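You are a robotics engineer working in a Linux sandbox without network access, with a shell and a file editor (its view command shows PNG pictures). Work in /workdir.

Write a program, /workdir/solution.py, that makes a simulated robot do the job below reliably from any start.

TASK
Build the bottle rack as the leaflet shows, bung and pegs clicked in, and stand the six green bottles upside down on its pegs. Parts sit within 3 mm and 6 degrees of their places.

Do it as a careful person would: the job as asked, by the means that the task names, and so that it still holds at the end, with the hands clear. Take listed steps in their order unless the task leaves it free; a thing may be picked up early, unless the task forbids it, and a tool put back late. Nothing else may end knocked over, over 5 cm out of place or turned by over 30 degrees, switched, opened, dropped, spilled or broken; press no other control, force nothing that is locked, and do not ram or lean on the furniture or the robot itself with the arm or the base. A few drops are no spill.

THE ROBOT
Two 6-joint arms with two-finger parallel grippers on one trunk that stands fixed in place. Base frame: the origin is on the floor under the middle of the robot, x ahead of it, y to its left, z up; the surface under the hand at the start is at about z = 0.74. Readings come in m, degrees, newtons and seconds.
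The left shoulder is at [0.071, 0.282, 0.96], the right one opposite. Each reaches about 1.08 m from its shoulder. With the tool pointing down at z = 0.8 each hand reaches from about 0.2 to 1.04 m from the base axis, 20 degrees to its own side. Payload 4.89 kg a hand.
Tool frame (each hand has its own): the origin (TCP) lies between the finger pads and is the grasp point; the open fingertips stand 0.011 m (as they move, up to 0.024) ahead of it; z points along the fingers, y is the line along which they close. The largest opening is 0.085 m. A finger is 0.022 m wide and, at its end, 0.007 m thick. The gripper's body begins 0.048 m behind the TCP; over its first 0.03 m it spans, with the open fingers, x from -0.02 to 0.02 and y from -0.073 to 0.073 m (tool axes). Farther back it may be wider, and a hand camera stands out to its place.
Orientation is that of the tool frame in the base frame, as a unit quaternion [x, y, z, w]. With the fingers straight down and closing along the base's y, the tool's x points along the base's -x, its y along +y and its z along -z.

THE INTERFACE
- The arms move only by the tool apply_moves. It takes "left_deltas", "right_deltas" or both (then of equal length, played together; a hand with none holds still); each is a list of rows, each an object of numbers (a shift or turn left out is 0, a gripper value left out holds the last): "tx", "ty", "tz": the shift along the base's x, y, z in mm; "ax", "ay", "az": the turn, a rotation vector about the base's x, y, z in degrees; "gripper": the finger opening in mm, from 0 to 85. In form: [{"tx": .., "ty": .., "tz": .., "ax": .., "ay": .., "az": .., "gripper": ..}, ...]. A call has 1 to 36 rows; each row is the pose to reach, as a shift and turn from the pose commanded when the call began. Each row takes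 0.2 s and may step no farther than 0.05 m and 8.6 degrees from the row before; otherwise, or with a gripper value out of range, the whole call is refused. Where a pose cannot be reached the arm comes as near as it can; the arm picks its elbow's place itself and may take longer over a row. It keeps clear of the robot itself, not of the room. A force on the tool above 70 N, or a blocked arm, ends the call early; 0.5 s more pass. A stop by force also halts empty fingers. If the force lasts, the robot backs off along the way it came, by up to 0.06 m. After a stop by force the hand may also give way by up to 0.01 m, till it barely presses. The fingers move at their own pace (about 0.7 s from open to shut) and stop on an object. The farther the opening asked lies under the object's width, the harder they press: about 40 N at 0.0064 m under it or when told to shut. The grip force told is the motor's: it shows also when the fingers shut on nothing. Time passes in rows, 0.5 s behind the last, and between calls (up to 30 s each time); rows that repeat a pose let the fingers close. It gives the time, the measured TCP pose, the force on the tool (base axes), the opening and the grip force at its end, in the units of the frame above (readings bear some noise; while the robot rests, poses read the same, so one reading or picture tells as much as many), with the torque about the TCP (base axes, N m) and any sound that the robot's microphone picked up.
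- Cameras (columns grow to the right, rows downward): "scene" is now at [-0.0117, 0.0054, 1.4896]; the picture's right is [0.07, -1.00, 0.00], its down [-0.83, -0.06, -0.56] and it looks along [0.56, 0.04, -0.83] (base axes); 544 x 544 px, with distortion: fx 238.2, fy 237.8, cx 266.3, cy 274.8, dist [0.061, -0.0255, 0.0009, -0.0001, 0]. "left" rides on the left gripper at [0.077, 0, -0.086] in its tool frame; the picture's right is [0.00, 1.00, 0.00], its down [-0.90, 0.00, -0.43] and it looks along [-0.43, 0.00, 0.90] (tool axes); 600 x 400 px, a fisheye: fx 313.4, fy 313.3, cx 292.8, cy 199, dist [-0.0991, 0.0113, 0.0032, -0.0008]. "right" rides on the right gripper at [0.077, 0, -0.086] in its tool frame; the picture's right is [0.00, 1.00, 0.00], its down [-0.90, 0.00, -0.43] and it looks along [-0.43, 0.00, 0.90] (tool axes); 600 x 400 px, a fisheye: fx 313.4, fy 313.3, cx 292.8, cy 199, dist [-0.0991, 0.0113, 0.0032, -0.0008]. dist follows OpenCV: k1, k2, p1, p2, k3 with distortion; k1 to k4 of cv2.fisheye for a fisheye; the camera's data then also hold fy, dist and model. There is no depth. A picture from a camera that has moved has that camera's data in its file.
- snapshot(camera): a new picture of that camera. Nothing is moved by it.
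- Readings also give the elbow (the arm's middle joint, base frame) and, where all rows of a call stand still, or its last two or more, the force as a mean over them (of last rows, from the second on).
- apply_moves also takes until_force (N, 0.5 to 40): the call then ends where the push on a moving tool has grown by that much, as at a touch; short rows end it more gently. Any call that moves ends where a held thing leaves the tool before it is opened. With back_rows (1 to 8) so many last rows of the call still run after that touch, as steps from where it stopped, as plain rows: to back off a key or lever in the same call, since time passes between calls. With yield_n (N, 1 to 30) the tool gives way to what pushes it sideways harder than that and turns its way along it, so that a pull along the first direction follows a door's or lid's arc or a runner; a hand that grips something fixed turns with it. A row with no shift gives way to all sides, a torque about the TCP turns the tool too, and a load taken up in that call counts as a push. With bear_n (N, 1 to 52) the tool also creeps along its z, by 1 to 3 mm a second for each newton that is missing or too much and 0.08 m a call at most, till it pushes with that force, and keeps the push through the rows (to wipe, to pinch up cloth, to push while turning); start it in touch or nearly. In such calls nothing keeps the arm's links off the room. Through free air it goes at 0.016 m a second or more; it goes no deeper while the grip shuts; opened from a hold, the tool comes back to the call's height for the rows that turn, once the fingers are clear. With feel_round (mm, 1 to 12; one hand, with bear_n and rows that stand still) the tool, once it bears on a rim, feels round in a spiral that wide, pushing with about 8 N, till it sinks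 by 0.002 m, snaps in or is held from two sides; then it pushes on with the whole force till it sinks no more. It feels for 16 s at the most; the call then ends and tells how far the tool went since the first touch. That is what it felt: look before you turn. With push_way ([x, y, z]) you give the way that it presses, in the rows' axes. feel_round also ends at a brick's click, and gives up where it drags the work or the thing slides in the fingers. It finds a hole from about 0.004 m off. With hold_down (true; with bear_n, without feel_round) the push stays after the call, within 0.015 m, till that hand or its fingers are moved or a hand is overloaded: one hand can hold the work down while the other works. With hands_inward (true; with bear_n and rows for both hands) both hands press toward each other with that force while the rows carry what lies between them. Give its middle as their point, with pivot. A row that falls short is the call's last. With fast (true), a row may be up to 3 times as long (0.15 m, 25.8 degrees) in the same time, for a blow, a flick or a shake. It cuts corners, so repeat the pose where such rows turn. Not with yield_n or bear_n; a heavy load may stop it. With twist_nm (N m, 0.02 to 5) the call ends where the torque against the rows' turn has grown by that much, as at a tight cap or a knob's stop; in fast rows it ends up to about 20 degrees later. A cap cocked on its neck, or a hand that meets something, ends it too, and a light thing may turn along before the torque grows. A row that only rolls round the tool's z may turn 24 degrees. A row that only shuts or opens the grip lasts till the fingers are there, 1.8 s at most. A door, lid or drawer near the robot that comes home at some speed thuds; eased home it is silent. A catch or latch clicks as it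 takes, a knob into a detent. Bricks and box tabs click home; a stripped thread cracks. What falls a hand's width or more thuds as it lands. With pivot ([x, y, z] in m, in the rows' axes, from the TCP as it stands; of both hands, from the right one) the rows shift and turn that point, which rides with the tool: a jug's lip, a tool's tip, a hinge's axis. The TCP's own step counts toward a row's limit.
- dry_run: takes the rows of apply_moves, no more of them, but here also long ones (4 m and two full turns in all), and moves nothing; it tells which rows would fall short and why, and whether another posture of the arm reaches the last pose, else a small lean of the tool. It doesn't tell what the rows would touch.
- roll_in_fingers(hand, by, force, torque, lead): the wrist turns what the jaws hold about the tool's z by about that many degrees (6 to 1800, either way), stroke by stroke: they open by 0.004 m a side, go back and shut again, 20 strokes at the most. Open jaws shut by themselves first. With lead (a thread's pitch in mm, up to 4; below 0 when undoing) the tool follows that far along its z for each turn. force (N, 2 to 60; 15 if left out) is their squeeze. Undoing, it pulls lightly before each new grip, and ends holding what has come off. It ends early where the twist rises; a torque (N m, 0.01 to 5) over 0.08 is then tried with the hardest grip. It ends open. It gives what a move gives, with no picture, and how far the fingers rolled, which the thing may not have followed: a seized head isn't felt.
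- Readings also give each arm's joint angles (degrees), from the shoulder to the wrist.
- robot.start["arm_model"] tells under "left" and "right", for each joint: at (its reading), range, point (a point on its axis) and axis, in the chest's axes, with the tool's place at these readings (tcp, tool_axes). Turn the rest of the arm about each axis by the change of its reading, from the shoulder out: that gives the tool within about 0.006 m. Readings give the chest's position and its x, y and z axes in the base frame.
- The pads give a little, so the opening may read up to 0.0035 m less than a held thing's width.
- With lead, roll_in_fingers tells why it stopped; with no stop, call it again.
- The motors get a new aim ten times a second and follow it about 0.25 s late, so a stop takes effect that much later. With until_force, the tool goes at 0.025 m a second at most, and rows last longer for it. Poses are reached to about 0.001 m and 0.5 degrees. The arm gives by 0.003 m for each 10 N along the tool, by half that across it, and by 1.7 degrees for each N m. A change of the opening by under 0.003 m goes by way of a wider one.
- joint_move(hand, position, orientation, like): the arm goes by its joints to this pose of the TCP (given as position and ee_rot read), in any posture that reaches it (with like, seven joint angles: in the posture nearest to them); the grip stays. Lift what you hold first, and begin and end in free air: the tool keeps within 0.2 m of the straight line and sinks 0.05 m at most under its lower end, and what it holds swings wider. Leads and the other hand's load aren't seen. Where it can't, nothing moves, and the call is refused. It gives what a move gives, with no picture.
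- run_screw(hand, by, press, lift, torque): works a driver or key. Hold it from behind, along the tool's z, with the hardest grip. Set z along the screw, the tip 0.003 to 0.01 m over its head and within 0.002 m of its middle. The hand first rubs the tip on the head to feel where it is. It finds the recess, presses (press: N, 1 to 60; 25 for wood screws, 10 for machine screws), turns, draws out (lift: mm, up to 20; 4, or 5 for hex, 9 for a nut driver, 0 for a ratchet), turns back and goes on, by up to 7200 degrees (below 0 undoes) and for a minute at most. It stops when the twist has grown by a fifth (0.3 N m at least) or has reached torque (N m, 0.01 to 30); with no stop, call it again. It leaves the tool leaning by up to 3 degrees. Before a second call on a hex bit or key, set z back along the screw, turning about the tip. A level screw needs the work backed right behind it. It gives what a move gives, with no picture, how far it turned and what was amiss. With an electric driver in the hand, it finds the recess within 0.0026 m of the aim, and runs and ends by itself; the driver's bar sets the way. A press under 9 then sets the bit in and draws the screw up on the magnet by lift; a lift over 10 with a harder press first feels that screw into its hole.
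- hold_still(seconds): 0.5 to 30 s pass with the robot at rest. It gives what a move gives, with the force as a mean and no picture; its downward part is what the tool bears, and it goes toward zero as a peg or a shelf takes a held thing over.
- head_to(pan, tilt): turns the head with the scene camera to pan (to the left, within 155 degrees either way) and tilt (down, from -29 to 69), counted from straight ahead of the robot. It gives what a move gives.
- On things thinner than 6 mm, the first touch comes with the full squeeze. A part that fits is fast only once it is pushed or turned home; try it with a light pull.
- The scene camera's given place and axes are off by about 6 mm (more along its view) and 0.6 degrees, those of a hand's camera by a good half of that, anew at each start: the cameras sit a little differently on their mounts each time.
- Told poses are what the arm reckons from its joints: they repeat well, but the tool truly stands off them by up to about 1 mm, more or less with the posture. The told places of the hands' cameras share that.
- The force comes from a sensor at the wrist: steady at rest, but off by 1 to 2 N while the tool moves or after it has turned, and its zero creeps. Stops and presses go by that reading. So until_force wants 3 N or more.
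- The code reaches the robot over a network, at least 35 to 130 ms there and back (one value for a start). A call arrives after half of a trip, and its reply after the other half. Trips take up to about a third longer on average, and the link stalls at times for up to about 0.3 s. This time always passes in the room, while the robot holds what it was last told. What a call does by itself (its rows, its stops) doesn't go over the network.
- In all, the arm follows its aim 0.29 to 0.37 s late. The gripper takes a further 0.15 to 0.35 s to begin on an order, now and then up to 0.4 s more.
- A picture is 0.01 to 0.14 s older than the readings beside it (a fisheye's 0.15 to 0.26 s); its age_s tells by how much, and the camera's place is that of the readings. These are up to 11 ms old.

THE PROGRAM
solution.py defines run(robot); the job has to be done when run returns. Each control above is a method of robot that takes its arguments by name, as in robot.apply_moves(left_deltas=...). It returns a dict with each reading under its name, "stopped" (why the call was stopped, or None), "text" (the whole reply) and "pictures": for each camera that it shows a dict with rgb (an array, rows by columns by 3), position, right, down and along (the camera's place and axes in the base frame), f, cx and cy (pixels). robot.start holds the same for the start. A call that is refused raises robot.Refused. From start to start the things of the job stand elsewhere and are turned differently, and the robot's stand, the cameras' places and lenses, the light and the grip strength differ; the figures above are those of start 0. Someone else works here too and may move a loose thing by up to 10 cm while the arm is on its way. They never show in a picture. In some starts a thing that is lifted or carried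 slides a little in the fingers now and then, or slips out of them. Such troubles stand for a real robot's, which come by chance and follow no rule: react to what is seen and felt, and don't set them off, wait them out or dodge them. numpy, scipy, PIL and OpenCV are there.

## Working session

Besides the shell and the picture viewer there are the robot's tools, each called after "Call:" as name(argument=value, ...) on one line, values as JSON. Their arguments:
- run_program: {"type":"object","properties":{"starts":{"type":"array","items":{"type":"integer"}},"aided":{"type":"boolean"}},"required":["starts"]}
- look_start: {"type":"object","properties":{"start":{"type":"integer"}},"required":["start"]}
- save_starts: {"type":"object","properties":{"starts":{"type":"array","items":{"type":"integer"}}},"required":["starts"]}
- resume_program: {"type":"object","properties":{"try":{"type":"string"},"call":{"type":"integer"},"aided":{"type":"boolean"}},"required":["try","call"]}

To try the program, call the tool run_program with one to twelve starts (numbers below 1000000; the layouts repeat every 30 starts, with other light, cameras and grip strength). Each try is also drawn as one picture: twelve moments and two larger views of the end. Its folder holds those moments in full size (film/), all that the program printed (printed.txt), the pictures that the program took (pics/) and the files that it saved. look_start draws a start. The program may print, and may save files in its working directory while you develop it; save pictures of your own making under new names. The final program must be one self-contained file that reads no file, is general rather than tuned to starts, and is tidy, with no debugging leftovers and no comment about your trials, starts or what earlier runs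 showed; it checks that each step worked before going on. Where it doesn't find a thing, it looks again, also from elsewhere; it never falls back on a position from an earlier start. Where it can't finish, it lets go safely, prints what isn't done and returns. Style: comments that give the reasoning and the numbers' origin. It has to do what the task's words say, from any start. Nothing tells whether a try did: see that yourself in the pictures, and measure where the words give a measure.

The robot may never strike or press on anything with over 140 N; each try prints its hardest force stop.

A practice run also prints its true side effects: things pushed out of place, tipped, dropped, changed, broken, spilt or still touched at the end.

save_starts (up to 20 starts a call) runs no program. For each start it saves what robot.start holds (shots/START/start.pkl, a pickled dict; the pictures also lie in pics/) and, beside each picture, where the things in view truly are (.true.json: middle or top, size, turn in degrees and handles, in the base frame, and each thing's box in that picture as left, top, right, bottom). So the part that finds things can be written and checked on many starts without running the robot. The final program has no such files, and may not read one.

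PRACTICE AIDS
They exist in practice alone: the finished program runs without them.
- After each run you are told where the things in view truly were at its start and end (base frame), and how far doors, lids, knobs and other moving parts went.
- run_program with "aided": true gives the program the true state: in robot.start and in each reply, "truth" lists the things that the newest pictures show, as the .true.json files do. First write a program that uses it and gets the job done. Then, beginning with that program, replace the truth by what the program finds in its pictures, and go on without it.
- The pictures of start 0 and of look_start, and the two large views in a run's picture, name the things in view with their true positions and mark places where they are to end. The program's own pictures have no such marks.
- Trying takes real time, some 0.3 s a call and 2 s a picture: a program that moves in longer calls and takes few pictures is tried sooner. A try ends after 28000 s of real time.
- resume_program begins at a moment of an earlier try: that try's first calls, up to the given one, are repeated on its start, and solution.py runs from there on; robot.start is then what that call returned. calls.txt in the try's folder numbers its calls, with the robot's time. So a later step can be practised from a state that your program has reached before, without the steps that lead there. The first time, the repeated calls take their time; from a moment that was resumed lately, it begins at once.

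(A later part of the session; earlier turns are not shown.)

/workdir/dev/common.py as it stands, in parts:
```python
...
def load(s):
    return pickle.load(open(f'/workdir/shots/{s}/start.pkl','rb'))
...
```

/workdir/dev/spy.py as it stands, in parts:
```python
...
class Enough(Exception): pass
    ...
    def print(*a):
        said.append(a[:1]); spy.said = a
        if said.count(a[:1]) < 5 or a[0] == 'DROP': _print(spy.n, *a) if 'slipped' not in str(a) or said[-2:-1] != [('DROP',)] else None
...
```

Call:
run_program(starts=[120,121,122,123,124,125,126,127,128,129])

```text
start 120: the program ran to its end; ended at 790 s after 335 calls; force stops 0; side effects: none; picture: runs/026_start120/film.png
truly, at the start (base frame, m): drip pan middle [0.735, 0.105, 0.749], turned -87.0 degrees; peg rail middle [0.735, -0.148, 0.755], turned 0.0 degrees; peg rail middle [0.735, -0.224, 0.755], turned 0.0 degrees; stubby beer bottle middle [0.628, 0.515, 0.819], turned -136.0 degrees; stubby beer bottle middle [0.69, 0.388, 0.819], turned 70.0 degrees; stubby beer bottle middle [0.729, 0.473, 0.819], turned 88.0 degrees; stubby beer bottle middle [0.564, 0.149, 0.815], turned 95.0 degrees; stubby beer bottle middle [0.609, 0.412, 0.819], turned -87.0 degrees; stubby beer bottle middle [0.818, 0.357, 0.819], turned 39.0 degrees; drain bung middle [0.657, -0.31, 0.756], turned 167.0 degrees; bottle peg middle [1.011, -0.22, 0.78], turned 38.0 degrees; bottle peg middle [0.707, -0.418, 0.78], turned 144.0 degrees; bottle peg middle [0.75, -0.278, 0.784], turned -164.0 degrees; bottle peg middle [0.812, -0.302, 0.784], turned 178.0 degrees; bottle peg middle [0.903, -0.03, 0.78], turned 91.0 degrees; bottle peg middle [1.007, -0.316, 0.78], turned -93.0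 degrees
truly, at the end (base frame, m): drip pan middle [0.734, 0.1, 0.749], turned -87.0 degrees; peg rail middle [0.785, 0.103, 0.755], turned 93.0 degrees; peg rail middle [0.681, 0.097, 0.755], turned 93.0 degrees; stubby beer bottle middle [0.685, 0.005, 0.846], turned -11.0 degrees; stubby beer bottle middle [0.789, 0.011, 0.846], turned 143.0 degrees; stubby beer bottle middle [0.68, 0.096, 0.846], turned 126.0 degrees; stubby beer bottle middle [0.778, 0.195, 0.846], turned 97.0 degrees; stubby beer bottle middle [0.675, 0.188, 0.846], turned -71.0 degrees; stubby beer bottle middle [0.784, 0.103, 0.846], turned 173.0 degrees; drain bung middle [0.736, 0.054, 0.757], turned 170.0 degrees; bottle peg middle [0.686, 0.005, 0.798], turned 42.0 degrees; bottle peg middle [0.681, 0.097, 0.798], turned 168.0 degrees; bottle peg middle [0.78, 0.195, 0.798], turned -150.0 degrees; bottle peg middle [0.79, 0.011, 0.798], turned -168.0 degrees; bottle peg middle [0.785, 0.103, 0.798], turned 105.0 degrees; bottle peg middle [0.676, 0.189, 0.798], turned -40.0 degrees
Setback: a rail has not gone down between its ribs.
The rack is built and holds the six bottles.

start 121: the program ran to its end; ended at 736 s after 341 calls; force stops 0; side effects: none; picture: runs/026_start121/film.png
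truly, at the start (base frame, m): drip pan middle [0.627, -0.07, 0.749], turned -170.0 degrees; peg rail middle [0.635, -0.248, 0.755], turned 0.0 degrees; peg rail middle [0.635, -0.324, 0.755], turned 0.0 degrees; stubby beer bottle middle [0.714, 0.109, 0.815], turned 177.0 degrees; stubby beer bottle middle [0.514, 0.296, 0.819], turned -52.0 degrees; stubby beer bottle middle [0.751, 0.234, 0.819], turned 161.0 degrees; stubby beer bottle middle [0.618, 0.321, 0.819], turned 24.0 degrees; stubby beer bottle middle [0.708, 0.403, 0.819], turned -104.0 degrees; stubby beer bottle middle [0.533, 0.395, 0.819], turned 55.0 degrees; drain bung middle [0.76, -0.376, 0.756], turned -177.0 degrees; bottle peg middle [0.591, -0.566, 0.78], turned 161.0 degrees; bottle peg middle [0.515, -0.509, 0.78], turned 91.0 degrees; bottle peg middle [0.555, -0.435, 0.784], turned -80.0 degrees; bottle peg middle [0.676, -0.561, 0.78], turned 150.0 degrees; bottle peg middle [0.444, -0.381, 0.78], turned 87.0 degrees; bottle peg middle [0.891, -0.404, 0.78], turned 36.0 degrees
truly, at the end (base frame, m): drip pan middle [0.623, -0.071, 0.749], turned -170.0 degrees; peg rail middle [0.631, -0.121, 0.755], turned 10.0 degrees; peg rail middle [0.614, -0.019, 0.755], turned 10.0 degrees; stubby beer bottle middle [0.721, -0.105, 0.846], turned 2.0 degrees; stubby beer bottle middle [0.54, -0.137, 0.846], turned -116.0 degrees; stubby beer bottle middle [0.63, -0.121, 0.846], turned 19.0 degrees; stubby beer bottle middle [0.704, -0.003, 0.846], turned 146.0 degrees; stubby beer bottle middle [0.523, -0.035, 0.846], turned -76.0 degrees; stubby beer bottle middle [0.613, -0.02, 0.846], turned 127.0 degrees; drain bung middle [0.578, -0.078, 0.757], turned -150.0 degrees; bottle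 peg middle [0.524, -0.035, 0.798], turned -172.0 degrees; bottle peg middle [0.722, -0.106, 0.798], turned -59.0 degrees; bottle peg middle [0.541, -0.137, 0.798], turned -179.0 degrees; bottle peg middle [0.631, -0.121, 0.798], turned 127.0 degrees; bottle peg middle [0.705, -0.004, 0.798], turned 55.0 degrees
The rack is built and holds the six bottles.

start 122: the program ran to its end; ended at 752 s after 328 calls; force stops 0; side effects: none; picture: runs/026_start122/film.png
truly, at the start (base frame, m): drip pan middle [0.705, 0.125, 0.749], turned -90.0 degrees; peg rail middle [0.685, -0.098, 0.755], turned 0.0 degrees; peg rail middle [0.685, -0.174, 0.755], turned 0.0 degrees; stubby beer bottle middle [0.547, 0.5, 0.819], turned -165.0 degrees; stubby beer bottle middle [0.602, 0.386, 0.819], turned -116.0 degrees; stubby beer bottle middle [0.686, 0.516, 0.819], turned -131.0 degrees; stubby beer bottle middle [0.533, 0.161, 0.815], turned 101.0 degrees; stubby beer bottle middle [0.795, 0.551, 0.819], turned 100.0 degrees; stubby beer bottle middle [0.789, 0.371, 0.819], turned -51.0 degrees; drain bung middle [0.834, -0.045, 0.752], turned -88.0 degrees; bottle peg middle [0.652, -0.346, 0.78], turned -75.0 degrees; bottle peg middle [0.615, -0.245, 0.784], turned -75.0 degrees; bottle peg middle [0.967, -0.141, 0.78], turned -166.0 degrees; bottle peg middle [0.892, -0.308, 0.78], turned -83.0 degrees; bottle peg middle [0.757, -0.236, 0.784], turned 98.0 degrees; bottle peg middle [0.912, -0.149, 0.78], turned 61.0 degrees
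truly, at the end (base frame, m): drip pan middle [0.705, 0.126, 0.749], turned -90.0 degrees; peg rail middle [0.756, 0.125, 0.755], turned 90.0 degrees; peg rail middle [0.652, 0.126, 0.755], turned 90.0 degrees; stubby beer bottle middle [0.652, 0.126, 0.846], turned 15.0 degrees; stubby beer bottle middle [0.755, 0.033, 0.846], turned -35.0 degrees; stubby beer bottle middle [0.651, 0.218, 0.846], turned -27.0 degrees; stubby beer bottle middle [0.755, 0.217, 0.846], turned 89.0 degrees; stubby beer bottle middle [0.652, 0.034, 0.846], turned 120.0 degrees; stubby beer bottle middle [0.756, 0.125, 0.846], turned -100.0 degrees; drain bung middle [0.705, 0.08, 0.757], turned -78.0 degrees; bottle peg middle [0.652, 0.034, 0.798], turned -55.0 degrees; bottle peg middle [0.653, 0.126, 0.798], turned -63.0 degrees; bottle peg middle [0.653, 0.218, 0.798], turned 178.0 degrees; bottle peg middle [0.756, 0.033, 0.798], turned -61.0 degrees; bottle peg middle [0.756, 0.125, 0.798], turned 106.0 degrees; bottle peg middle [0.756, 0.217, 0.798], turned 71.0 degrees
The rack is built and holds the six bottles.

start 123: the program ran to its end; ended at 859 s after 406 calls; force stops 0; side effects: none; picture: runs/026_start123/film.png
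truly, at the start (base frame, m): drip pan middle [0.628, -0.084, 0.749], turned -94.0 degrees; peg rail middle [0.585, -0.298, 0.755], turned 0.0 degrees; peg rail middle [0.585, -0.374, 0.755], turned 0.0 degrees; stubby beer bottle middle [0.443, 0.076, 0.815], turned 25.0 degrees; stubby beer bottle middle [0.47, 0.242, 0.819], turned -106.0 degrees; stubby beer bottle middle [0.54, 0.352, 0.819], turned -167.0 degrees; stubby beer bottle middle [0.414, -0.063, 0.815], turned -88.0 degrees; stubby beer bottle middle [0.449, 0.351, 0.819], turned -63.0 degrees; stubby beer bottle middle [0.621, 0.204, 0.819], turned -108.0 degrees; drain bung middle [0.806, -0.317, 0.752], turned -41.0 degrees; bottle peg middle [0.474, -0.568, 0.78], turned -180.0 degrees; bottle peg middle [0.434, -0.165, 0.78], turned 49.0 degrees; bottle peg middle [0.549, -0.494, 0.784], turned 21.0 degrees; bottle peg middle [0.637, -0.56, 0.78], turned 137.0 degrees; bottle peg middle [0.819, -0.432, 0.78], turned -149.0 degrees; bottle peg middle [0.908, -0.415, 0.78], turned 11.0 degrees
truly, at the end (base frame, m): drip pan middle [0.628, -0.085, 0.749], turned -94.0 degrees; peg rail middle [0.679, -0.088, 0.755], turned 86.0 degrees; peg rail middle [0.575, -0.081, 0.755], turned 86.0 degrees; stubby beer bottle middle [0.678, -0.088, 0.846], turned 161.0 degrees; stubby beer bottle middle [0.581, 0.01, 0.846], turned -67.0 degrees; stubby beer bottle middle [0.574, -0.081, 0.846], turned 13.0 degrees; stubby beer bottle middle [0.684, 0.004, 0.846], turned -107.0 degrees; stubby beer bottle middle [0.567, -0.173, 0.846], turned -110.0 degrees; stubby beer bottle middle [0.672, -0.18, 0.846], turned -56.0 degrees; drain bung middle [0.625, -0.131, 0.757], turned -24.0 degrees; bottle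 peg middle [0.569, -0.173, 0.798], turned -153.0 degrees; bottle peg middle [0.679, -0.088, 0.798], turned 46.0 degrees; bottle peg middle [0.686, 0.003, 0.798], turned 30.0 degrees; bottle peg middle [0.673, -0.18, 0.798], turned 153.0 degrees; bottle peg middle [0.575, -0.081, 0.798], turned -153.0 degrees; bottle peg middle [0.582, 0.01, 0.798], turned -12.0 degrees
Setback: a rail is not where it was seen.
Setback: the right hand's load slipped out.
Setback: the left hand's load slipped out.
The rack is built and holds the six bottles.

start 124: the program ran to its end; ended at 1112 s after 640 calls; force stops 0; side effects: none; picture: runs/026_start124/film.png
truly, at the start (base frame, m): drip pan middle [0.57, 0.158, 0.749], turned -86.0 degrees; peg rail middle [0.535, -0.098, 0.755], turned 0.0 degrees; peg rail middle [0.681, -0.363, 0.751], turned 0.0 degrees; stubby beer bottle middle [0.426, 0.52, 0.819], turned -92.0 degrees; stubby beer bottle middle [0.413, 0.431, 0.819], turned -102.0 degrees; stubby beer bottle middle [0.524, 0.438, 0.819], turned -151.0 degrees; stubby beer bottle middle [0.401, 0.236, 0.815], turned 142.0 degrees; stubby beer bottle middle [0.671, 0.566, 0.819], turned 104.0 degrees; stubby beer bottle middle [0.634, 0.416, 0.819], turned -65.0 degrees; drain bung middle [0.396, -0.202, 0.756], turned -176.0 degrees; bottle peg middle [0.37, -0.254, 0.785], turned -135.0 degrees; bottle peg middle [0.377, -0.388, 0.78], turned 2.0 degrees; bottle peg middle [0.369, 0.093, 0.78], turned 51.0 degrees; bottle peg middle [0.451, -0.175, 0.784], turned 87.0 degrees; bottle peg middle [0.751, -0.163, 0.78], turned -162.0 degrees; bottle peg middle [0.881, -0.205, 0.78], turned 14.0 degrees
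truly, at the end (base frame, m): drip pan middle [0.632, 0.183, 0.749], turned -75.0 degrees; peg rail middle [0.655, -0.148, 0.759], turned 153.0 degrees; peg rail middle [0.582, 0.17, 0.755], turned 105.0 degrees; stubby beer bottle middle [0.426, 0.522, 0.819], turned -91.0 degrees; stubby beer bottle middle [0.416, 0.432, 0.819], turned -101.0 degrees; stubby beer bottle middle [0.526, 0.442, 0.819], turned -150.0 degrees; stubby beer bottle middle [0.401, 0.241, 0.815], turned 159.0 degrees; stubby beer bottle middle [0.671, 0.572, 0.819], turned 105.0 degrees; stubby beer bottle middle [0.636, 0.422, 0.819], turned -64.0 degrees; drain bung middle [0.644, 0.139, 0.757], turned -180.0 degrees; bottle peg middle [0.272, 0.145, 0.785], turned 155.0 degrees; bottle peg middle [0.651, 0.261, 0.755], turned -109.0 degrees; bottle peg middle [0.582, -0.104, 0.808], turned 105.0 degrees; bottle peg middle [0.58, -0.195, 0.751], turned 127.0 degrees; bottle peg middle [0.656, -0.145, 0.803], turned -71.0 degrees; bottle peg middle [0.557, 0.259, 0.798], turned 29.0 degrees
Setback: a rail is not where it was seen.
Setback: the right hand's load slipped out.
Setback: something is in the way of a peg.
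Setback: a rail is not where it was seen.
Setback: a peg is not where it was seen.
Setback: the right hand missed a peg.
Setback: something is in the way of a peg.
Not done: the second row of pegs, the first row of bottles, the second row of bottles.

start 125: the program ran to its end; ended at 780 s after 349 calls; force stops 0; side effects: none; picture: runs/026_start125/film.png
truly, at the start (base frame, m): drip pan middle [0.658, 0.054, 0.749], turned -82.0 degrees; peg rail middle [0.635, -0.198, 0.755], turned 0.0 degrees; peg rail middle [0.635, -0.274, 0.755], turned 0.0 degrees; stubby beer bottle middle [0.518, 0.433, 0.819], turned 48.0 degrees; stubby beer bottle middle [0.51, 0.317, 0.819], turned -124.0 degrees; stubby beer bottle middle [0.623, 0.407, 0.819], turned -68.0 degrees; stubby beer bottle middle [0.483, 0.097, 0.815], turned -60.0 degrees; stubby beer bottle middle [0.752, 0.431, 0.819], turned 156.0 degrees; stubby beer bottle middle [0.698, 0.31, 0.819], turned 78.0 degrees; drain bung middle [0.539, -0.331, 0.756], turned 90.0 degrees; bottle peg middle [0.619, -0.459, 0.78], turned -127.0 degrees; bottle peg middle [0.597, -0.521, 0.78], turned 172.0 degrees; bottle peg middle [0.475, -0.017, 0.78], turned 96.0 degrees; bottle peg middle [0.933, -0.316, 0.78], turned -36.0 degrees; bottle peg middle [0.471, -0.483, 0.78], turned -67.0 degrees; bottle peg middle [0.848, -0.28, 0.78], turned 44.0 degrees
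truly, at the end (base frame, m): drip pan middle [0.659, 0.053, 0.749], turned -82.0 degrees; peg rail middle [0.71, 0.059, 0.755], turned 98.0 degrees; peg rail middle [0.608, 0.045, 0.755], turned 98.0 degrees; stubby beer bottle middle [0.62, -0.046, 0.846], turned 171.0 degrees; stubby beer bottle middle [0.722, -0.033, 0.846], turned -28.0 degrees; stubby beer bottle middle [0.594, 0.135, 0.846], turned -94.0 degrees; stubby beer bottle middle [0.696, 0.15, 0.846], turned -121.0 degrees; stubby beer bottle middle [0.607, 0.044, 0.846], turned 62.0 degrees; stubby beer bottle middle [0.71, 0.059, 0.846], turned 141.0 degrees; drain bung middle [0.665, 0.007, 0.757], turned 98.0 degrees; bottle peg middle [0.62, -0.046, 0.798], turned -59.0 degrees; bottle peg middle [0.608, 0.045, 0.798], turned -160.0 degrees; bottle peg middle [0.697, 0.151, 0.798], turned 94.0 degrees; bottle peg middle [0.723, -0.032, 0.798], turned -18.0 degrees; bottle peg middle [0.71, 0.06, 0.798], turned -51.0 degrees; bottle peg middle [0.595, 0.136, 0.798], turned 93.0 degrees
The rack is built and holds the six bottles.

start 126: the program ran to its end; ended at 759 s after 359 calls; force stops 0; side effects: none; picture: runs/026_start126/film.png
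truly, at the start (base frame, m): drip pan middle [0.701, 0.089, 0.749], turned -82.0 degrees; peg rail middle [0.685, -0.148, 0.755], turned 0.0 degrees; peg rail middle [0.666, -0.221, 0.755], turned 180.0 degrees; stubby beer bottle middle [0.548, 0.443, 0.819], turned -126.0 degrees; stubby beer bottle middle [0.647, 0.46, 0.819], turned 73.0 degrees; stubby beer bottle middle [0.752, 0.497, 0.819], turned -138.0 degrees; stubby beer bottle middle [0.524, 0.01, 0.815], turned 101.0 degrees; stubby beer bottle middle [0.669, 0.316, 0.819], turned 128.0 degrees; stubby beer bottle middle [0.768, 0.308, 0.819], turned 171.0 degrees; drain bung middle [0.536, -0.074, 0.752], turned 22.0 degrees; bottle peg middle [0.554, -0.414, 0.78], turned -137.0 degrees; bottle peg middle [0.878, -0.221, 0.78], turned -1.0 degrees; bottle peg middle [0.896, -0.376, 0.78], turned 135.0 degrees; bottle peg middle [0.802, -0.424, 0.78], turned -180.0 degrees; bottle peg middle [0.555, -0.303, 0.784], turned 97.0 degrees; bottle peg middle [0.651, -0.277, 0.784], turned 9.0 degrees
truly, at the end (base frame, m): drip pan middle [0.702, 0.089, 0.749], turned -82.0 degrees; peg rail middle [0.753, 0.096, 0.755], turned 97.0 degrees; peg rail middle [0.65, 0.081, 0.755], turned -83.0 degrees; stubby beer bottle middle [0.65, 0.081, 0.846], turned -16.0 degrees; stubby beer bottle middle [0.638, 0.172, 0.846], turned 123.0 degrees; stubby beer bottle middle [0.661, -0.011, 0.846], turned -5.0 degrees; stubby beer bottle middle [0.74, 0.187, 0.846], turned 76.0 degrees; stubby beer bottle middle [0.764, 0.005, 0.846], turned 89.0 degrees; stubby beer bottle middle [0.753, 0.095, 0.846], turned 48.0 degrees; drain bung middle [0.708, 0.043, 0.757], turned 74.0 degrees; bottle peg middle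 [0.639, 0.173, 0.798], turned -110.0 degrees; bottle peg middle [0.753, 0.096, 0.798], turned 6.0 degrees; bottle peg middle [0.662, -0.01, 0.798], turned 152.0 degrees; bottle peg middle [0.765, 0.005, 0.798], turned -162.0 degrees; bottle peg middle [0.65, 0.081, 0.798], turned 84.0 degrees; bottle peg middle [0.741, 0.187, 0.798], turned 27.0 degrees
The rack is built and holds the six bottles.

start 127: the program ran to its end; ended at 717 s after 322 calls; force stops 0; side effects: none; picture: runs/026_start127/film.png
truly, at the start (base frame, m): drip pan middle [0.702, 0.083, 0.749], turned -83.0 degrees; peg rail middle [0.697, -0.145, 0.755], turned -1.0 degrees; peg rail middle [0.695, -0.221, 0.755], turned -1.0 degrees; stubby beer bottle middle [0.556, 0.456, 0.819], turned -157.0 degrees; stubby beer bottle middle [0.604, 0.332, 0.819], turned 33.0 degrees; stubby beer bottle middle [0.658, 0.432, 0.819], turned -87.0 degrees; stubby beer bottle middle [0.523, 0.197, 0.815], turned -148.0 degrees; stubby beer bottle middle [0.753, 0.406, 0.819], turned -136.0 degrees; stubby beer bottle middle [0.758, 0.326, 0.819], turned -87.0 degrees; drain bung middle [0.743, -0.343, 0.756], turned -8.0 degrees; bottle peg middle [0.557, -0.412, 0.78], turned -115.0 degrees; bottle peg middle [0.655, -0.342, 0.784], turned -67.0 degrees; bottle peg middle [0.497, -0.333, 0.78], turned 58.0 degrees; bottle peg middle [0.685, -0.28, 0.784], turned 179.0 degrees; bottle peg middle [0.689, -0.406, 0.78], turned -161.0 degrees; bottle peg middle [0.744, -0.29, 0.784], turned 103.0 degrees
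truly, at the end (base frame, m): drip pan middle [0.702, 0.082, 0.749], turned -83.0 degrees; peg rail middle [0.753, 0.088, 0.755], turned 97.0 degrees; peg rail middle [0.65, 0.075, 0.755], turned -83.0 degrees; stubby beer bottle middle [0.66, -0.017, 0.846], turned 16.0 degrees; stubby beer bottle middle [0.764, -0.003, 0.846], turned -177.0 degrees; stubby beer bottle middle [0.649, 0.075, 0.846], turned -56.0 degrees; stubby beer bottle middle [0.741, 0.179, 0.846], turned -26.0 degrees; stubby beer bottle middle [0.638, 0.165, 0.846], turned -17.0 degrees; stubby beer bottle middle [0.752, 0.088, 0.846], turned -44.0 degrees; drain bung middle [0.708, 0.036, 0.757], turned -61.0 degrees; bottle peg middle [0.638, 0.166, 0.798], turned -88.0 degrees; bottle peg middle [0.753, 0.088, 0.798], turned -50.0 degrees; bottle peg middle [0.661, -0.016, 0.798], turned 67.0 degrees; bottle peg middle [0.765, -0.003, 0.798], turned 157.0 degrees; bottle peg middle [0.65, 0.075, 0.798], turned -133.0 degrees; bottle peg middle [0.742, 0.179, 0.798], turned 111.0 degrees
The rack is built and holds the six bottles.

start 128: the program ran to its end; ended at 755 s after 349 calls; force stops 0; side effects: none; picture: runs/026_start128/film.png
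truly, at the start (base frame, m): drip pan middle [0.728, -0.017, 0.749], turned -13.0 degrees; peg rail middle [0.735, -0.198, 0.755], turned 0.0 degrees; peg rail middle [0.735, -0.274, 0.755], turned 0.0 degrees; stubby beer bottle middle [0.608, 0.43, 0.819], turned -150.0 degrees; stubby beer bottle middle [0.684, 0.171, 0.815], turned 95.0 degrees; stubby beer bottle middle [0.8, 0.342, 0.819], turned 174.0 degrees; stubby beer bottle middle [0.711, 0.265, 0.819], turned -90.0 degrees; stubby beer bottle middle [0.797, 0.435, 0.819], turned 141.0 degrees; stubby beer bottle middle [0.876, 0.181, 0.815], turned -11.0 degrees; drain bung middle [0.619, -0.433, 0.752], turned 93.0 degrees; bottle peg middle [0.821, -0.487, 0.78], turned 141.0 degrees; bottle peg middle [0.965, -0.284, 0.78], turned 179.0 degrees; bottle peg middle [1.016, -0.297, 0.78], turned -77.0 degrees; bottle peg middle [0.814, -0.376, 0.784], turned 89.0 degrees; bottle peg middle [0.701, -0.342, 0.784], turned -45.0 degrees; bottle peg middle [0.719, -0.485, 0.78], turned 170.0 degrees
truly, at the end (base frame, m): drip pan middle [0.726, -0.017, 0.749], turned -13.0 degrees; peg rail middle [0.738, 0.034, 0.755], turned -13.0 degrees; peg rail middle [0.714, -0.067, 0.755], turned -13.0 degrees; stubby beer bottle middle [0.623, -0.047, 0.846], turned -11.0 degrees; stubby beer bottle middle [0.826, 0.012, 0.846], turned 91.0 degrees; stubby beer bottle middle [0.802, -0.089, 0.846], turned 23.0 degrees; stubby beer bottle middle [0.649, 0.054, 0.846], turned -84.0 degrees; stubby beer bottle middle [0.713, -0.067, 0.846], turned 56.0 degrees; stubby beer bottle middle [0.737, 0.034, 0.846], turned -162.0 degrees; bottle peg middle [0.624, -0.046, 0.798], turned 159.0 degrees; bottle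 peg middle [0.714, -0.067, 0.798], turned -166.0 degrees; bottle peg middle [0.827, 0.013, 0.798], turned -60.0 degrees; bottle peg middle [0.649, 0.055, 0.798], turned 105.0 degrees; bottle peg middle [0.738, 0.034, 0.798], turned -28.0 degrees; bottle peg middle [0.803, -0.088, 0.798], turned -174.0 degrees
Setback: the left hand's load slipped out.
The rack is built and holds the six bottles.

start 129: the program ran to its end; ended at 844 s after 374 calls; force stops 0; side effects: none; picture: runs/026_start129/film.png
truly, at the start (base frame, m): drip pan middle [0.444, 0.072, 0.749], turned -83.0 degrees; peg rail middle [0.535, -0.148, 0.755], turned 0.0 degrees; peg rail middle [0.535, -0.224, 0.755], turned 0.0 degrees; stubby beer bottle middle [0.383, 0.465, 0.819], turned 62.0 degrees; stubby beer bottle middle [0.422, 0.325, 0.819], turned -81.0 degrees; stubby beer bottle middle [0.635, 0.36, 0.819], turned -70.0 degrees; stubby beer bottle middle [0.527, 0.35, 0.819], turned 124.0 degrees; stubby beer bottle middle [0.604, 0.492, 0.819], turned 29.0 degrees; stubby beer bottle middle [0.623, 0.165, 0.815], turned 33.0 degrees; drain bung middle [0.697, -0.086, 0.752], turned -106.0 degrees; bottle peg middle [0.499, -0.455, 0.78], turned -85.0 degrees; bottle peg middle [0.636, -0.405, 0.78], turned 24.0 degrees; bottle peg middle [0.437, -0.305, 0.784], turned 111.0 degrees; bottle peg middle [0.351, -0.125, 0.78], turned -1.0 degrees; bottle peg middle [0.551, -0.404, 0.78], turned -95.0 degrees; bottle peg middle [0.678, -0.333, 0.784], turned -109.0 degrees
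truly, at the end (base frame, m): drip pan middle [0.445, 0.074, 0.749], turned -83.0 degrees; peg rail middle [0.497, 0.081, 0.755], turned 97.0 degrees; peg rail middle [0.393, 0.068, 0.755], turned 97.0 degrees; stubby beer bottle middle [0.392, 0.068, 0.846], turned 102.0 degrees; stubby beer bottle middle [0.496, 0.081, 0.846], turned -42.0 degrees; stubby beer bottle middle [0.381, 0.158, 0.846], turned -83.0 degrees; stubby beer bottle middle [0.507, -0.011, 0.846], turned 86.0 degrees; stubby beer bottle middle [0.404, -0.024, 0.846], turned -178.0 degrees; stubby beer bottle middle [0.484, 0.172, 0.846], turned 163.0 degrees; drain bung middle [0.451, 0.028, 0.757], turned -89.0 degrees; bottle peg middle [0.405, -0.024, 0.798], turned -53.0 degrees; bottle peg middle [0.393, 0.068, 0.798], turned 51.0 degrees; bottle peg middle [0.485, 0.172, 0.798], turned 149.0 degrees; bottle peg middle [0.508, -0.011, 0.798], turned -3.0 degrees; bottle peg middle [0.497, 0.081, 0.798], turned -78.0 degrees; bottle peg middle [0.381, 0.159, 0.798], turned -91.0 degrees
Setback: the right hand's load slipped out.
Setback: a rail has not gone down between its ribs.
Setback: the left hand's load slipped out.
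The rack is built and holds the six bottles.
```

View /workdir/runs/026_start124/film.png

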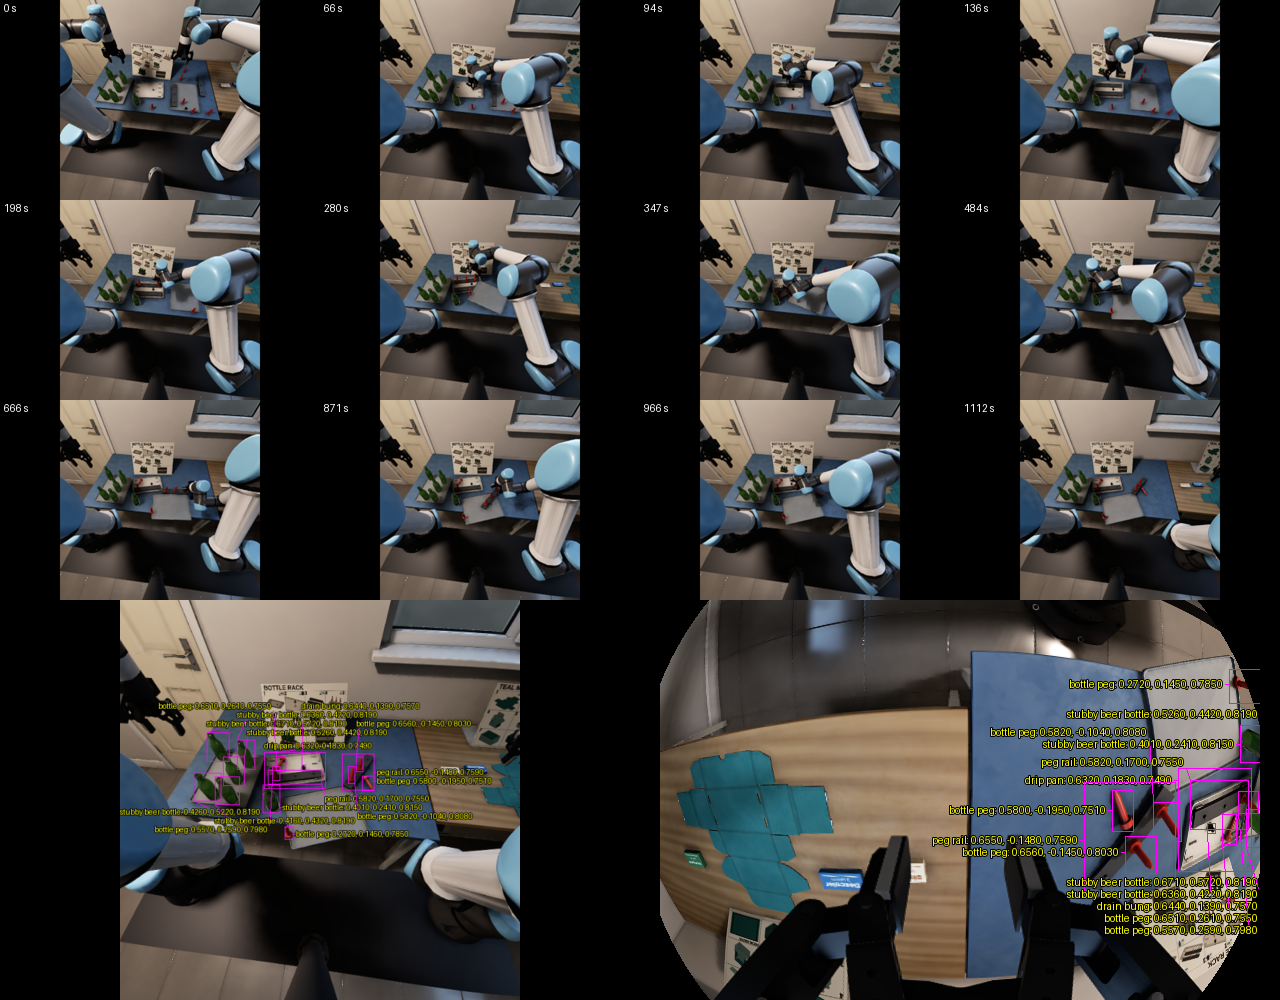

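```bash
cd /workdir; ls runs/026_start124 runs/026_start124/film; ls runs/026_start124/pics | wc -l; cat runs/026_start124/printed.txt; head -c 3000 runs/026_start124/calls.txt
```

```text
runs/026_start124:
calls.txt
film
film.png
pics
printed.txt
solution.py

runs/026_start124/film:
00_0s.png
01_66s.png
02_94s.png
03_136s.png
04_198s.png
05_280s.png
06_347s.png
07_484s.png
08_666s.png
09_871s.png
10_966s.png
11_1112s.png
286
Setback: a rail is not where it was seen.
Setback: the right hand's load slipped out.
Setback: something is in the way of a peg.
Setback: a rail is not where it was seen.
Setback: a peg is not where it was seen.
Setback: the right hand missed a peg.
Setback: something is in the way of a peg.
Not done: the second row of pegs, the first row of bottles, the second row of bottles.
1 2.5 s apply_moves
2 2.5 s snapshot
3 5.6 s apply_moves
4 5.6 s snapshot
5 8.5 s apply_moves
6 8.5 s snapshot
7 11.3 s apply_moves
8 11.4 s snapshot
9 14.1 s apply_moves
10 14.1 s snapshot
11 17.4 s apply_moves
12 17.4 s snapshot
13 20.9 s apply_moves
14 21.0 s snapshot
15 54.4 s apply_moves
16 54.5 s snapshot
17 57.3 s apply_moves
18 59.1 s apply_moves
19 60.4 s apply_moves
20 64.3 s apply_moves
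21 64.3 s snapshot
22 65.9 s apply_moves
23 67.1 s apply_moves
24 70.4 s apply_moves
25 72.4 s apply_moves
26 74.0 s apply_moves
27 76.9 s apply_moves
28 77.0 s snapshot
29 80.2 s apply_moves
30 82.4 s apply_moves
31 83.9 s apply_moves
32 88.0 s apply_moves
33 88.1 s snapshot
34 89.9 s apply_moves
35 91.7 s apply_moves
36 93.5 s apply_moves
37 94.8 s apply_moves
38 98.7 s apply_moves
39 98.7 s snapshot
40 101.4 s apply_moves
41 101.5 s snapshot
42 104.1 s apply_moves
43 104.2 s snapshot
44 108.4 s apply_moves
45 108.5 s snapshot
46 111.5 s apply_moves
47 113.8 s apply_moves
48 115.2 s apply_moves
49 120.1 s apply_moves
50 120.1 s snapshot
51 122.0 s apply_moves
52 123.3 s apply_moves
53 125.2 s apply_moves
54 126.3 s apply_moves
55 128.1 s apply_moves
56 129.4 s apply_moves
57 133.2 s apply_moves
58 133.2 s snapshot
59 135.9 s apply_moves
60 136.0 s snapshot
61 138.7 s apply_moves
62 138.7 s snapshot
63 142.8 s apply_moves
64 142.9 s snapshot
65 146.7 s apply_moves
66 148.1 s apply_moves
67 149.7 s apply_moves
68 152.4 s apply_moves
69 152.4 s snapshot
70 154.1 s apply_moves
71 155.3 s apply_moves
72 158.6 s apply_moves
73 160.0 s apply_moves
74 161.6 s apply_moves
75 165.5 s apply_moves
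76 165.7 s snapshot
77 169.3 s apply_moves
78 170.9 s apply_moves
79 172.5 s apply_moves
80 175.6 s apply_moves
81 175.7 s snapshot
82 177.5 s apply_moves
83 178.8 s apply_moves
84 182.0 s apply_moves
85 183.5 s apply_moves
86 185.4 s apply_moves
87 185.4 s snapshot
88 187.2 s apply_moves
89 190.4 s apply_moves
90 191.7 s apply_moves
91 193.1 s apply_moves
92 193.2 s snapshot
93 194.9 s apply_moves
94 198.2 s apply_moves
95 199.4 s apply_moves
96 200.7 s apply_moves
97 200.7 s snapshot
98 202.5 s apply_moves
99 203.7 s apply_moves
100 206.9 s apply_moves
101 208.2 s apply_moves
102 209.4 s apply_moves
103 209.5 s snapshot
104 211.1 s apply_moves
105 214.5 s apply_moves
106 216.5 s apply_moves
107 218.2 s apply_moves
108 221.1 s apply_moves
109 221.1 s snapshot
110 224.7 s apply_moves
111 226.3 s apply_moves
112 228.0 s apply_moves
113 231.7 s apply_moves
114 231.7 s snapshot
115 233.7 s apply_moves
116 236.9 s apply_moves
117 238.4 s apply_moves
118 240.0 s apply_moves
119 244.1 s apply_moves
120 244.2 s snapshot
121 247.9 s apply_moves
122 249.5 s apply_moves
123 251.2 s apply_moves
124 254.9 s apply_moves
125 255.0 s snapshot
126 258.9 s hold_still
127 260.7 s apply_moves
128 264.2 s hold_still
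129 265.9 s apply_moves
130 268.1 s apply_moves
131 268.2 s snapshot
132 270.9 s apply_moves
133 270.9 s snapshot
134 273.6 s apply_moves
135 273.6 s snapshot
136 280.3 s apply
```

```bash
cd /workdir && ls runs/026_start124/pics | grep png | head -70 | tr '\n' ' '; cat dev/v.py; sed -n 126,175p runs/026_start124/calls.txt | tr '\n' ';'
```

```text
000_left.png 000_right.png 000_scene.png 002_left.png 005_left.png 007_left.png 010_right.png 012_right.png 015_right.png 017_right.png 020_right.png 026_right.png 035_right.png 042_right.png 050_right.png 052_right.png 055_right.png 057_right.png 064_right.png 073_right.png 076_right.png 078_right.png 080_right.png 086_right.png 095_right.png 101_right.png 108_right.png 113_right.png 119_right.png 126_right.png 133_right.png 138_right.png 145_right.png 151_right.png 158_right.png 160_right.png 162_right.png 165_right.png 167_right.png 169_right.png 171_right.png 177_right.png 183_right.png 190_right.png 196_right.png 203_right.png 209_right.png 216_right.png 222_right.png 229_right.png 235_right.png 242_right.png 248_right.png 254_right.png 261_right.png 267_right.png 273_right.png 280_left.png 282_left.png 284_left.png 288_right.png 294_right.png 300_right.png 306_right.png 311_right.png 318_right.png 323_right.png 328_left.png 330_left.png 332_left.png import sys,pickle,cv2,numpy as np
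# usage: v.py run scale cols flip names...
run,scale,cols,flip=sys.argv[1],float(sys.argv[2]),int(sys.argv[3]),int(sys.argv[4])
import glob
d=glob.glob(f'/workdir/runs/{run}*')[0]
T=[]
for n in sys.argv[5:]:
    crop=None
    if ':' in n: n,c=n.split(':'); crop=list(map(int,c.split(',')))
    im=cv2.imread(f'{d}/{n}') if n.endswith(('.png','.jpg')) else pickle.load(open(f'{d}/{n}.pkl','rb'))['rgb'][:,:,::-1]
    if crop: im=im[crop[1]:crop[3],crop[0]:crop[2]]
    if flip: im=im[::-1,::-1]
    im=cv2.resize(im,None,fx=scale,fy=scale,interpolation=cv2.INTER_CUBIC if scale>1 else cv2.INTER_AREA)
    cv2.putText(im,n,(5,15),0,0.5,(0,255,255),1); T.append(im)
H=max(t.shape[0] for t in T);W=max(t.shape[1] for t in T)
T=[cv2.copyMakeBorder(t,0,H-t.shape[0],0,W-t.shape[1],0) for t in T]
while len(T)%cols: T.append(T[0]*0)
cv2.imwrite('/workdir/view/v.png',np.vstack([np.hstack(T[i:i+cols]) for i in range(0,len(T),cols)]))
126 258.9 s hold_still;127 260.7 s apply_moves;128 264.2 s hold_still;129 265.9 s apply_moves;130 268.1 s apply_moves;131 268.2 s snapshot;132 270.9 s apply_moves;133 270.9 s snapshot;134 273.6 s apply_moves;135 273.6 s snapshot;136 280.3 s apply_moves;137 280.3 s snapshot;138 283.0 s apply_moves;139 283.1 s snapshot;140 285.8 s apply_moves;141 285.9 s snapshot;142 289.7 s apply_moves;143 289.8 s snapshot;144 293.7 s apply_moves;145 295.1 s apply_moves;146 296.8 s apply_moves;147 299.7 s apply_moves;148 299.7 s snapshot;149 301.6 s apply_moves;150 302.9 s apply_moves;151 306.1 s apply_moves;152 307.4 s apply_moves;153 308.6 s apply_moves;154 308.6 s snapshot;155 310.6 s apply_moves;156 311.8 s apply_moves;157 315.0 s apply_moves;158 316.3 s apply_moves;159 317.5 s apply_moves;160 317.6 s snapshot;161 319.4 s apply_moves;162 320.6 s apply_moves;163 323.9 s apply_moves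;164 325.1 s apply_moves;165 326.4 s apply_moves;166 326.4 s snapshot;167 328.2 s apply_moves;168 329.4 s apply_moves;169 332.6 s apply_moves;170 333.9 s apply_moves;171 335.1 s apply_moves;172 335.2 s snapshot;173 336.9 s apply_moves;174 338.2 s apply_moves;175 341.4 s apply_moves;
```

```bash
cd /workdir && python dev/v.py 026_start124 1 3 1 pics/015_right.png pics/017_right.png pics/133_right.png pics/138_right.png pics/145_right.png pics/151_right.png pics/158_right.png pics/160_right.png pics/162_right.png
```

```text
(no output)
```

View /workdir/view/v.png

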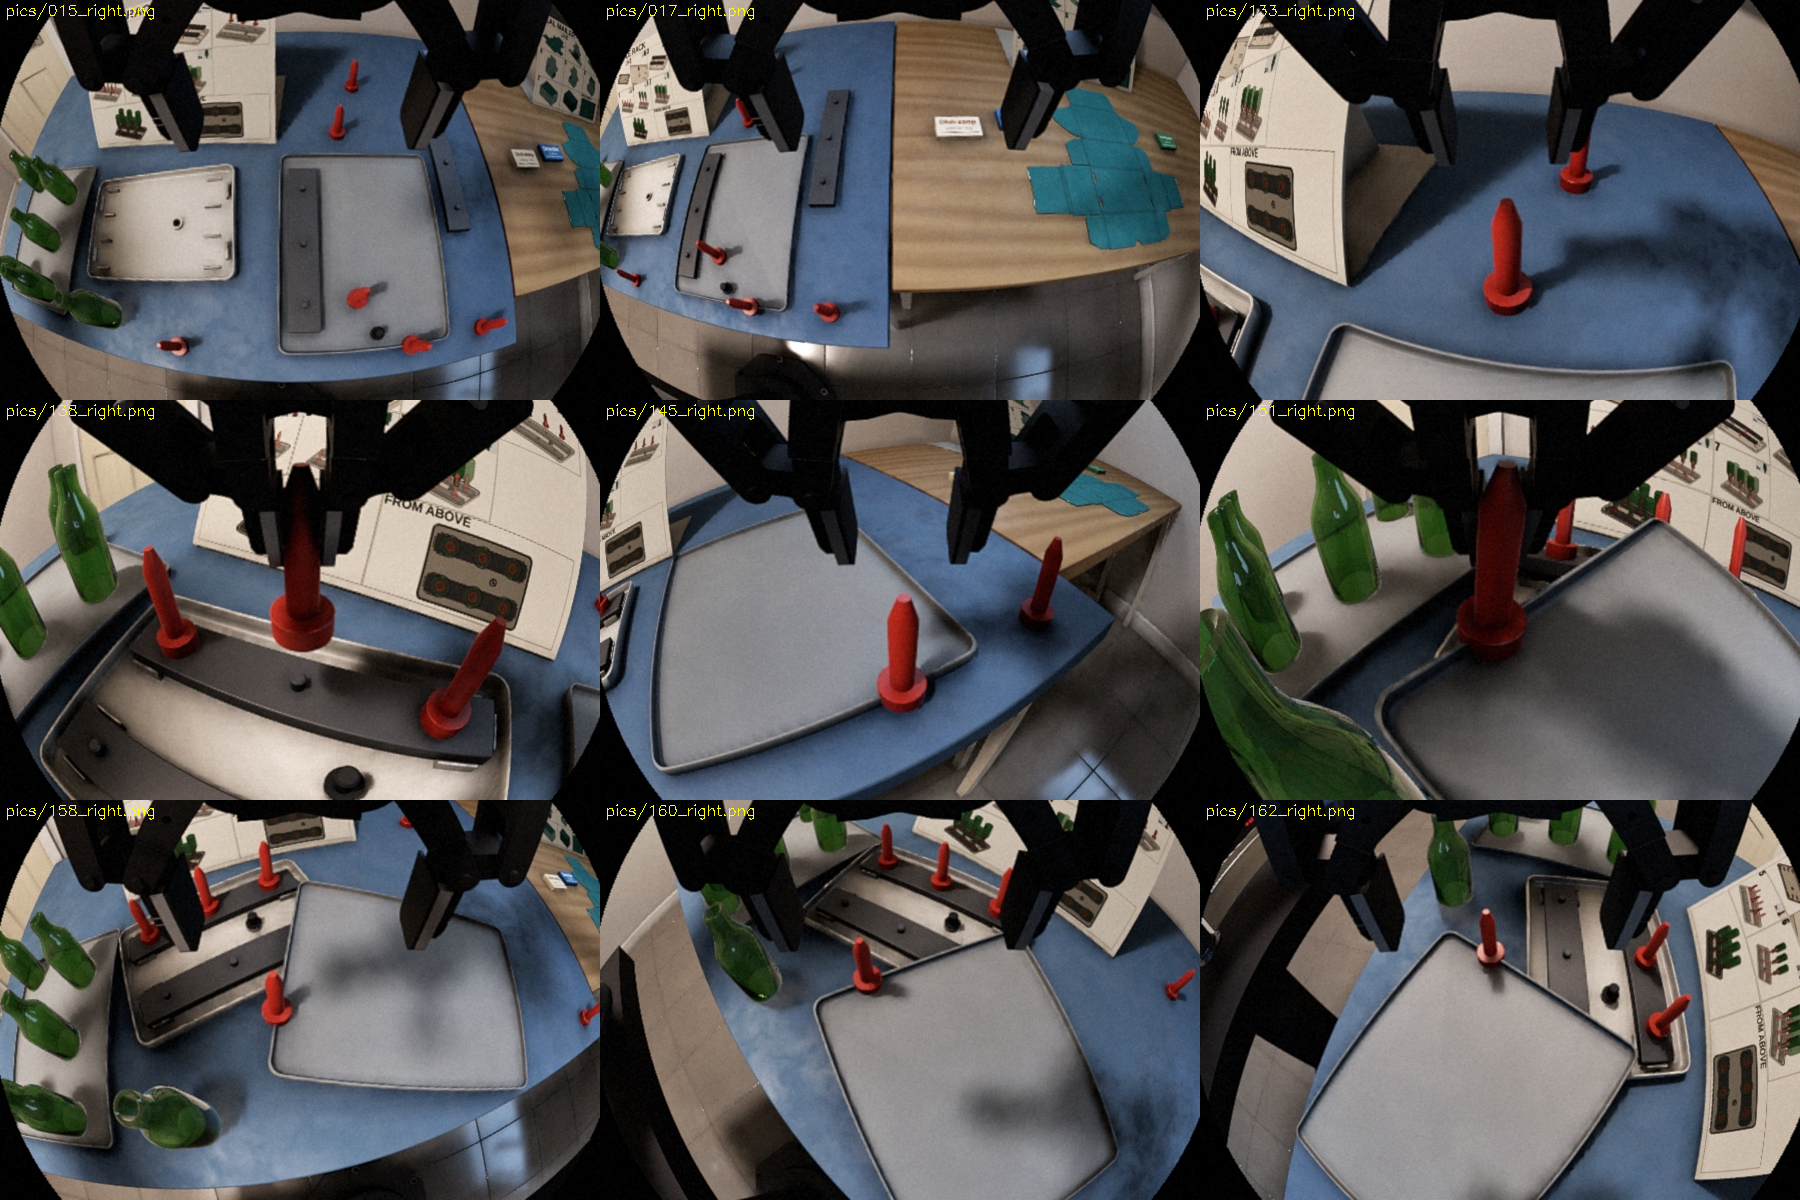

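```bash
cd /workdir && ls shots/4 shots/4/pics && python - <<'E'
import json,glob
for s in range(110):
    seen={}
    for f in glob.glob(f'shots/{s}/pics/*.true.json'):
        d=json.load(open(f))
        L=d if isinstance(d,list) else d.get('things',d)
        for t in L:
            seen[(t['name'],tuple(t.get('middle',t.get('top',()))))]=t
    if s==4: print(list(seen.values())[-1])
    for (n,m),t in seen.items():
        if 'peg' in n and 'rail' not in n and not (abs(m[2]-.78)<.0003 or abs(m[2]-.784)<.0003): print(s,s%30,n,m,{k:v for k,v in t.items() if 'tilt' in k or 'lean' in k})
        if 'bung' in n and not (abs(m[2]-.752)<.0005 or abs(m[2]-.756)<.0005): print(s,s%30,n,m)
        if 'beer' in n and not (abs(m[2]-.815)<.0005 or abs(m[2]-.819)<.0005): print(s,s%30,n,m)
        if 'rail' in n and not (abs(m[2]-.751)<.0006 or abs(m[2]-.755)<.0006): print(s,s%30,n,m)
E
ls runs | tr '\n' ' '
```

```text
shots/4:
pics
start.pkl

shots/4/pics:
000_left.json
000_left.png
000_left.true.json
000_right.json
000_right.png
000_right.true.json
000_scene.json
000_scene.png
000_scene.true.json
002_start1 004_start0 005_start0 006_start0 007_start0 008_start0 009_start0 010_start0 011_start0 012_start0 013_start0 014_start0 015_start1 015_start14 015_start19 015_start9 016_start0 016_start10 016_start13 016_start25 016_start3 016_start7 017_start11 017_start12 017_start15 017_start2 017_start4 017_start5 017_start6 017_start8 018_start11 018_start12 018_start15 018_start2 018_start4 018_start5 018_start6 018_start8 023_start32 023_start36 023_start39 023_start41 023_start60 023_start80 023_start86 024_start16 024_start17 024_start18 024_start20 024_start21 024_start22 024_start23 024_start24 025_start26 025_start27 025_start46 025_start47 025_start48 025_start50 025_start51 025_start52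 025_start53 025_start54 026_start120 026_start121 026_start122 026_start123 026_start124 026_start125 026_start126 026_start127 026_start128 026_start129 Traceback (most recent call last):
  File "<stdin>", line 14, in <module>
IndexError: tuple index out of range
```

```bash
cd /workdir && head -c 900 shots/4/pics/000_scene.true.json
```

```text
{"time_s": 0.0, "things": [{"name": "drip pan", "centre": [0.57, 0.158, 0.749], "size": [0.296, 0.2, 0.018], "yaw": -86.0, "tilt": 0, "foot_top_z": [0.74, 0.758], "box": [199, 258, 289, 309]}, {"name": "peg rail", "centre": [0.535, -0.098, 0.755], "size": [0.264, 0.046, 0.023], "yaw": 0.0, "tilt": 0, "foot_top_z": [0.744, 0.767], "box": [312, 268, 327, 335]}, {"name": "peg rail", "centre": [0.681, -0.363, 0.751], "size": [0.264, 0.046, 0.023], "yaw": 0.0, "tilt": 0, "foot_top_z": [0.74, 0.763], "box": [382, 247, 409, 307]}, {"name": "stubby beer bottle", "centre": [0.426, 0.52, 0.819], "size": [0.056, 0.056, 0.15], "yaw": -92.0, "tilt": 0, "foot_top_z": [0.744, 0.894], "box": [104, 272, 138, 312]}, {"name": "stubby beer bottle", "centre": [0.413, 0.431, 0.819], "size": [0.056, 0.056, 0.15], "yaw": -102.0, "tilt": 0, "foot_top_z": [0.744, 0.894], "box": [132, 279, 163, 318]}, {"name": "st
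```

```bash
cd /workdir && python - <<'E'
import json,glob
for s in range(110):
    seen={}
    for f in glob.glob(f'shots/{s}/pics/*.true.json'):
        for t in json.load(open(f))['things']:
            if 'centre' in t: seen[(t['name'],tuple(t['centre']))]=t
    for (n,m),t in seen.items():
        if t['tilt'] or t['foot_top_z'][0] not in (.74,.744): print(s,s%30,n,m,t['tilt'],t['foot_top_z'])
    if s<30: print(s,len(seen),end='; ')
E
head -30 runs/018_start4/printed.txt | cut -c1-200
```

```text
0 16; 1 16; 2 16; 3 16; 4 4 bottle peg (0.37, -0.254, 0.785) 3 [0.744, 0.826]
4 16; 5 16; 6 16; 7 16; 8 16; 9 16; 10 16; 11 16; 12 16; 13 16; 14 16; 15 16; 16 16; 17 16; 18 16; 19 16; 20 16; 21 16; 22 16; 23 16; 24 16; 25 16; 26 16; 27 16; 28 16; 29 16; 34 4 bottle peg (0.37, -0.254, 0.785) 3 [0.744, 0.826]
64 4 bottle peg (0.37, -0.254, 0.785) 3 [0.744, 0.826]
94 4 bottle peg (0.37, -0.254, 0.785) 3 [0.744, 0.826]
19 DROP bung right [0.57 0.11 0.83]
20 Setback: the right hand's load slipped out.
44 Setback: no bung is within sight and reach.
55 Setback: a bung is not where it was seen.
67 Setback: the right hand missed a bung.
79 Setback: the right hand missed a bung.
91 Setback: the right hand missed a bung.
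103 Setback: the right hand missed a bung.
115 Setback: the right hand missed a bung.
127 Setback: the right hand missed a bung.
139 Setback: the right hand missed a bung.
151 Setback: the right hand missed a bung.
163 Setback: the right hand missed a bung.
175 Setback: the right hand missed a bung.
187 Setback: the right hand missed a bung.
199 Setback: the right hand missed a bung.
211 Setback: the right hand missed a bung.
223 Setback: the right hand missed a bung.
235 Setback: the right hand missed a bung.
247 Setback: the right hand missed a bung.
259 Setback: the right hand missed a bung.
271 Setback: the right hand missed a bung.
283 Setback: the right hand missed a bung.
284 Not done: the bung, the first rail, the second rail, the first row of pegs, the second row of pegs, the first row of bottles, the second row of bottles.
```

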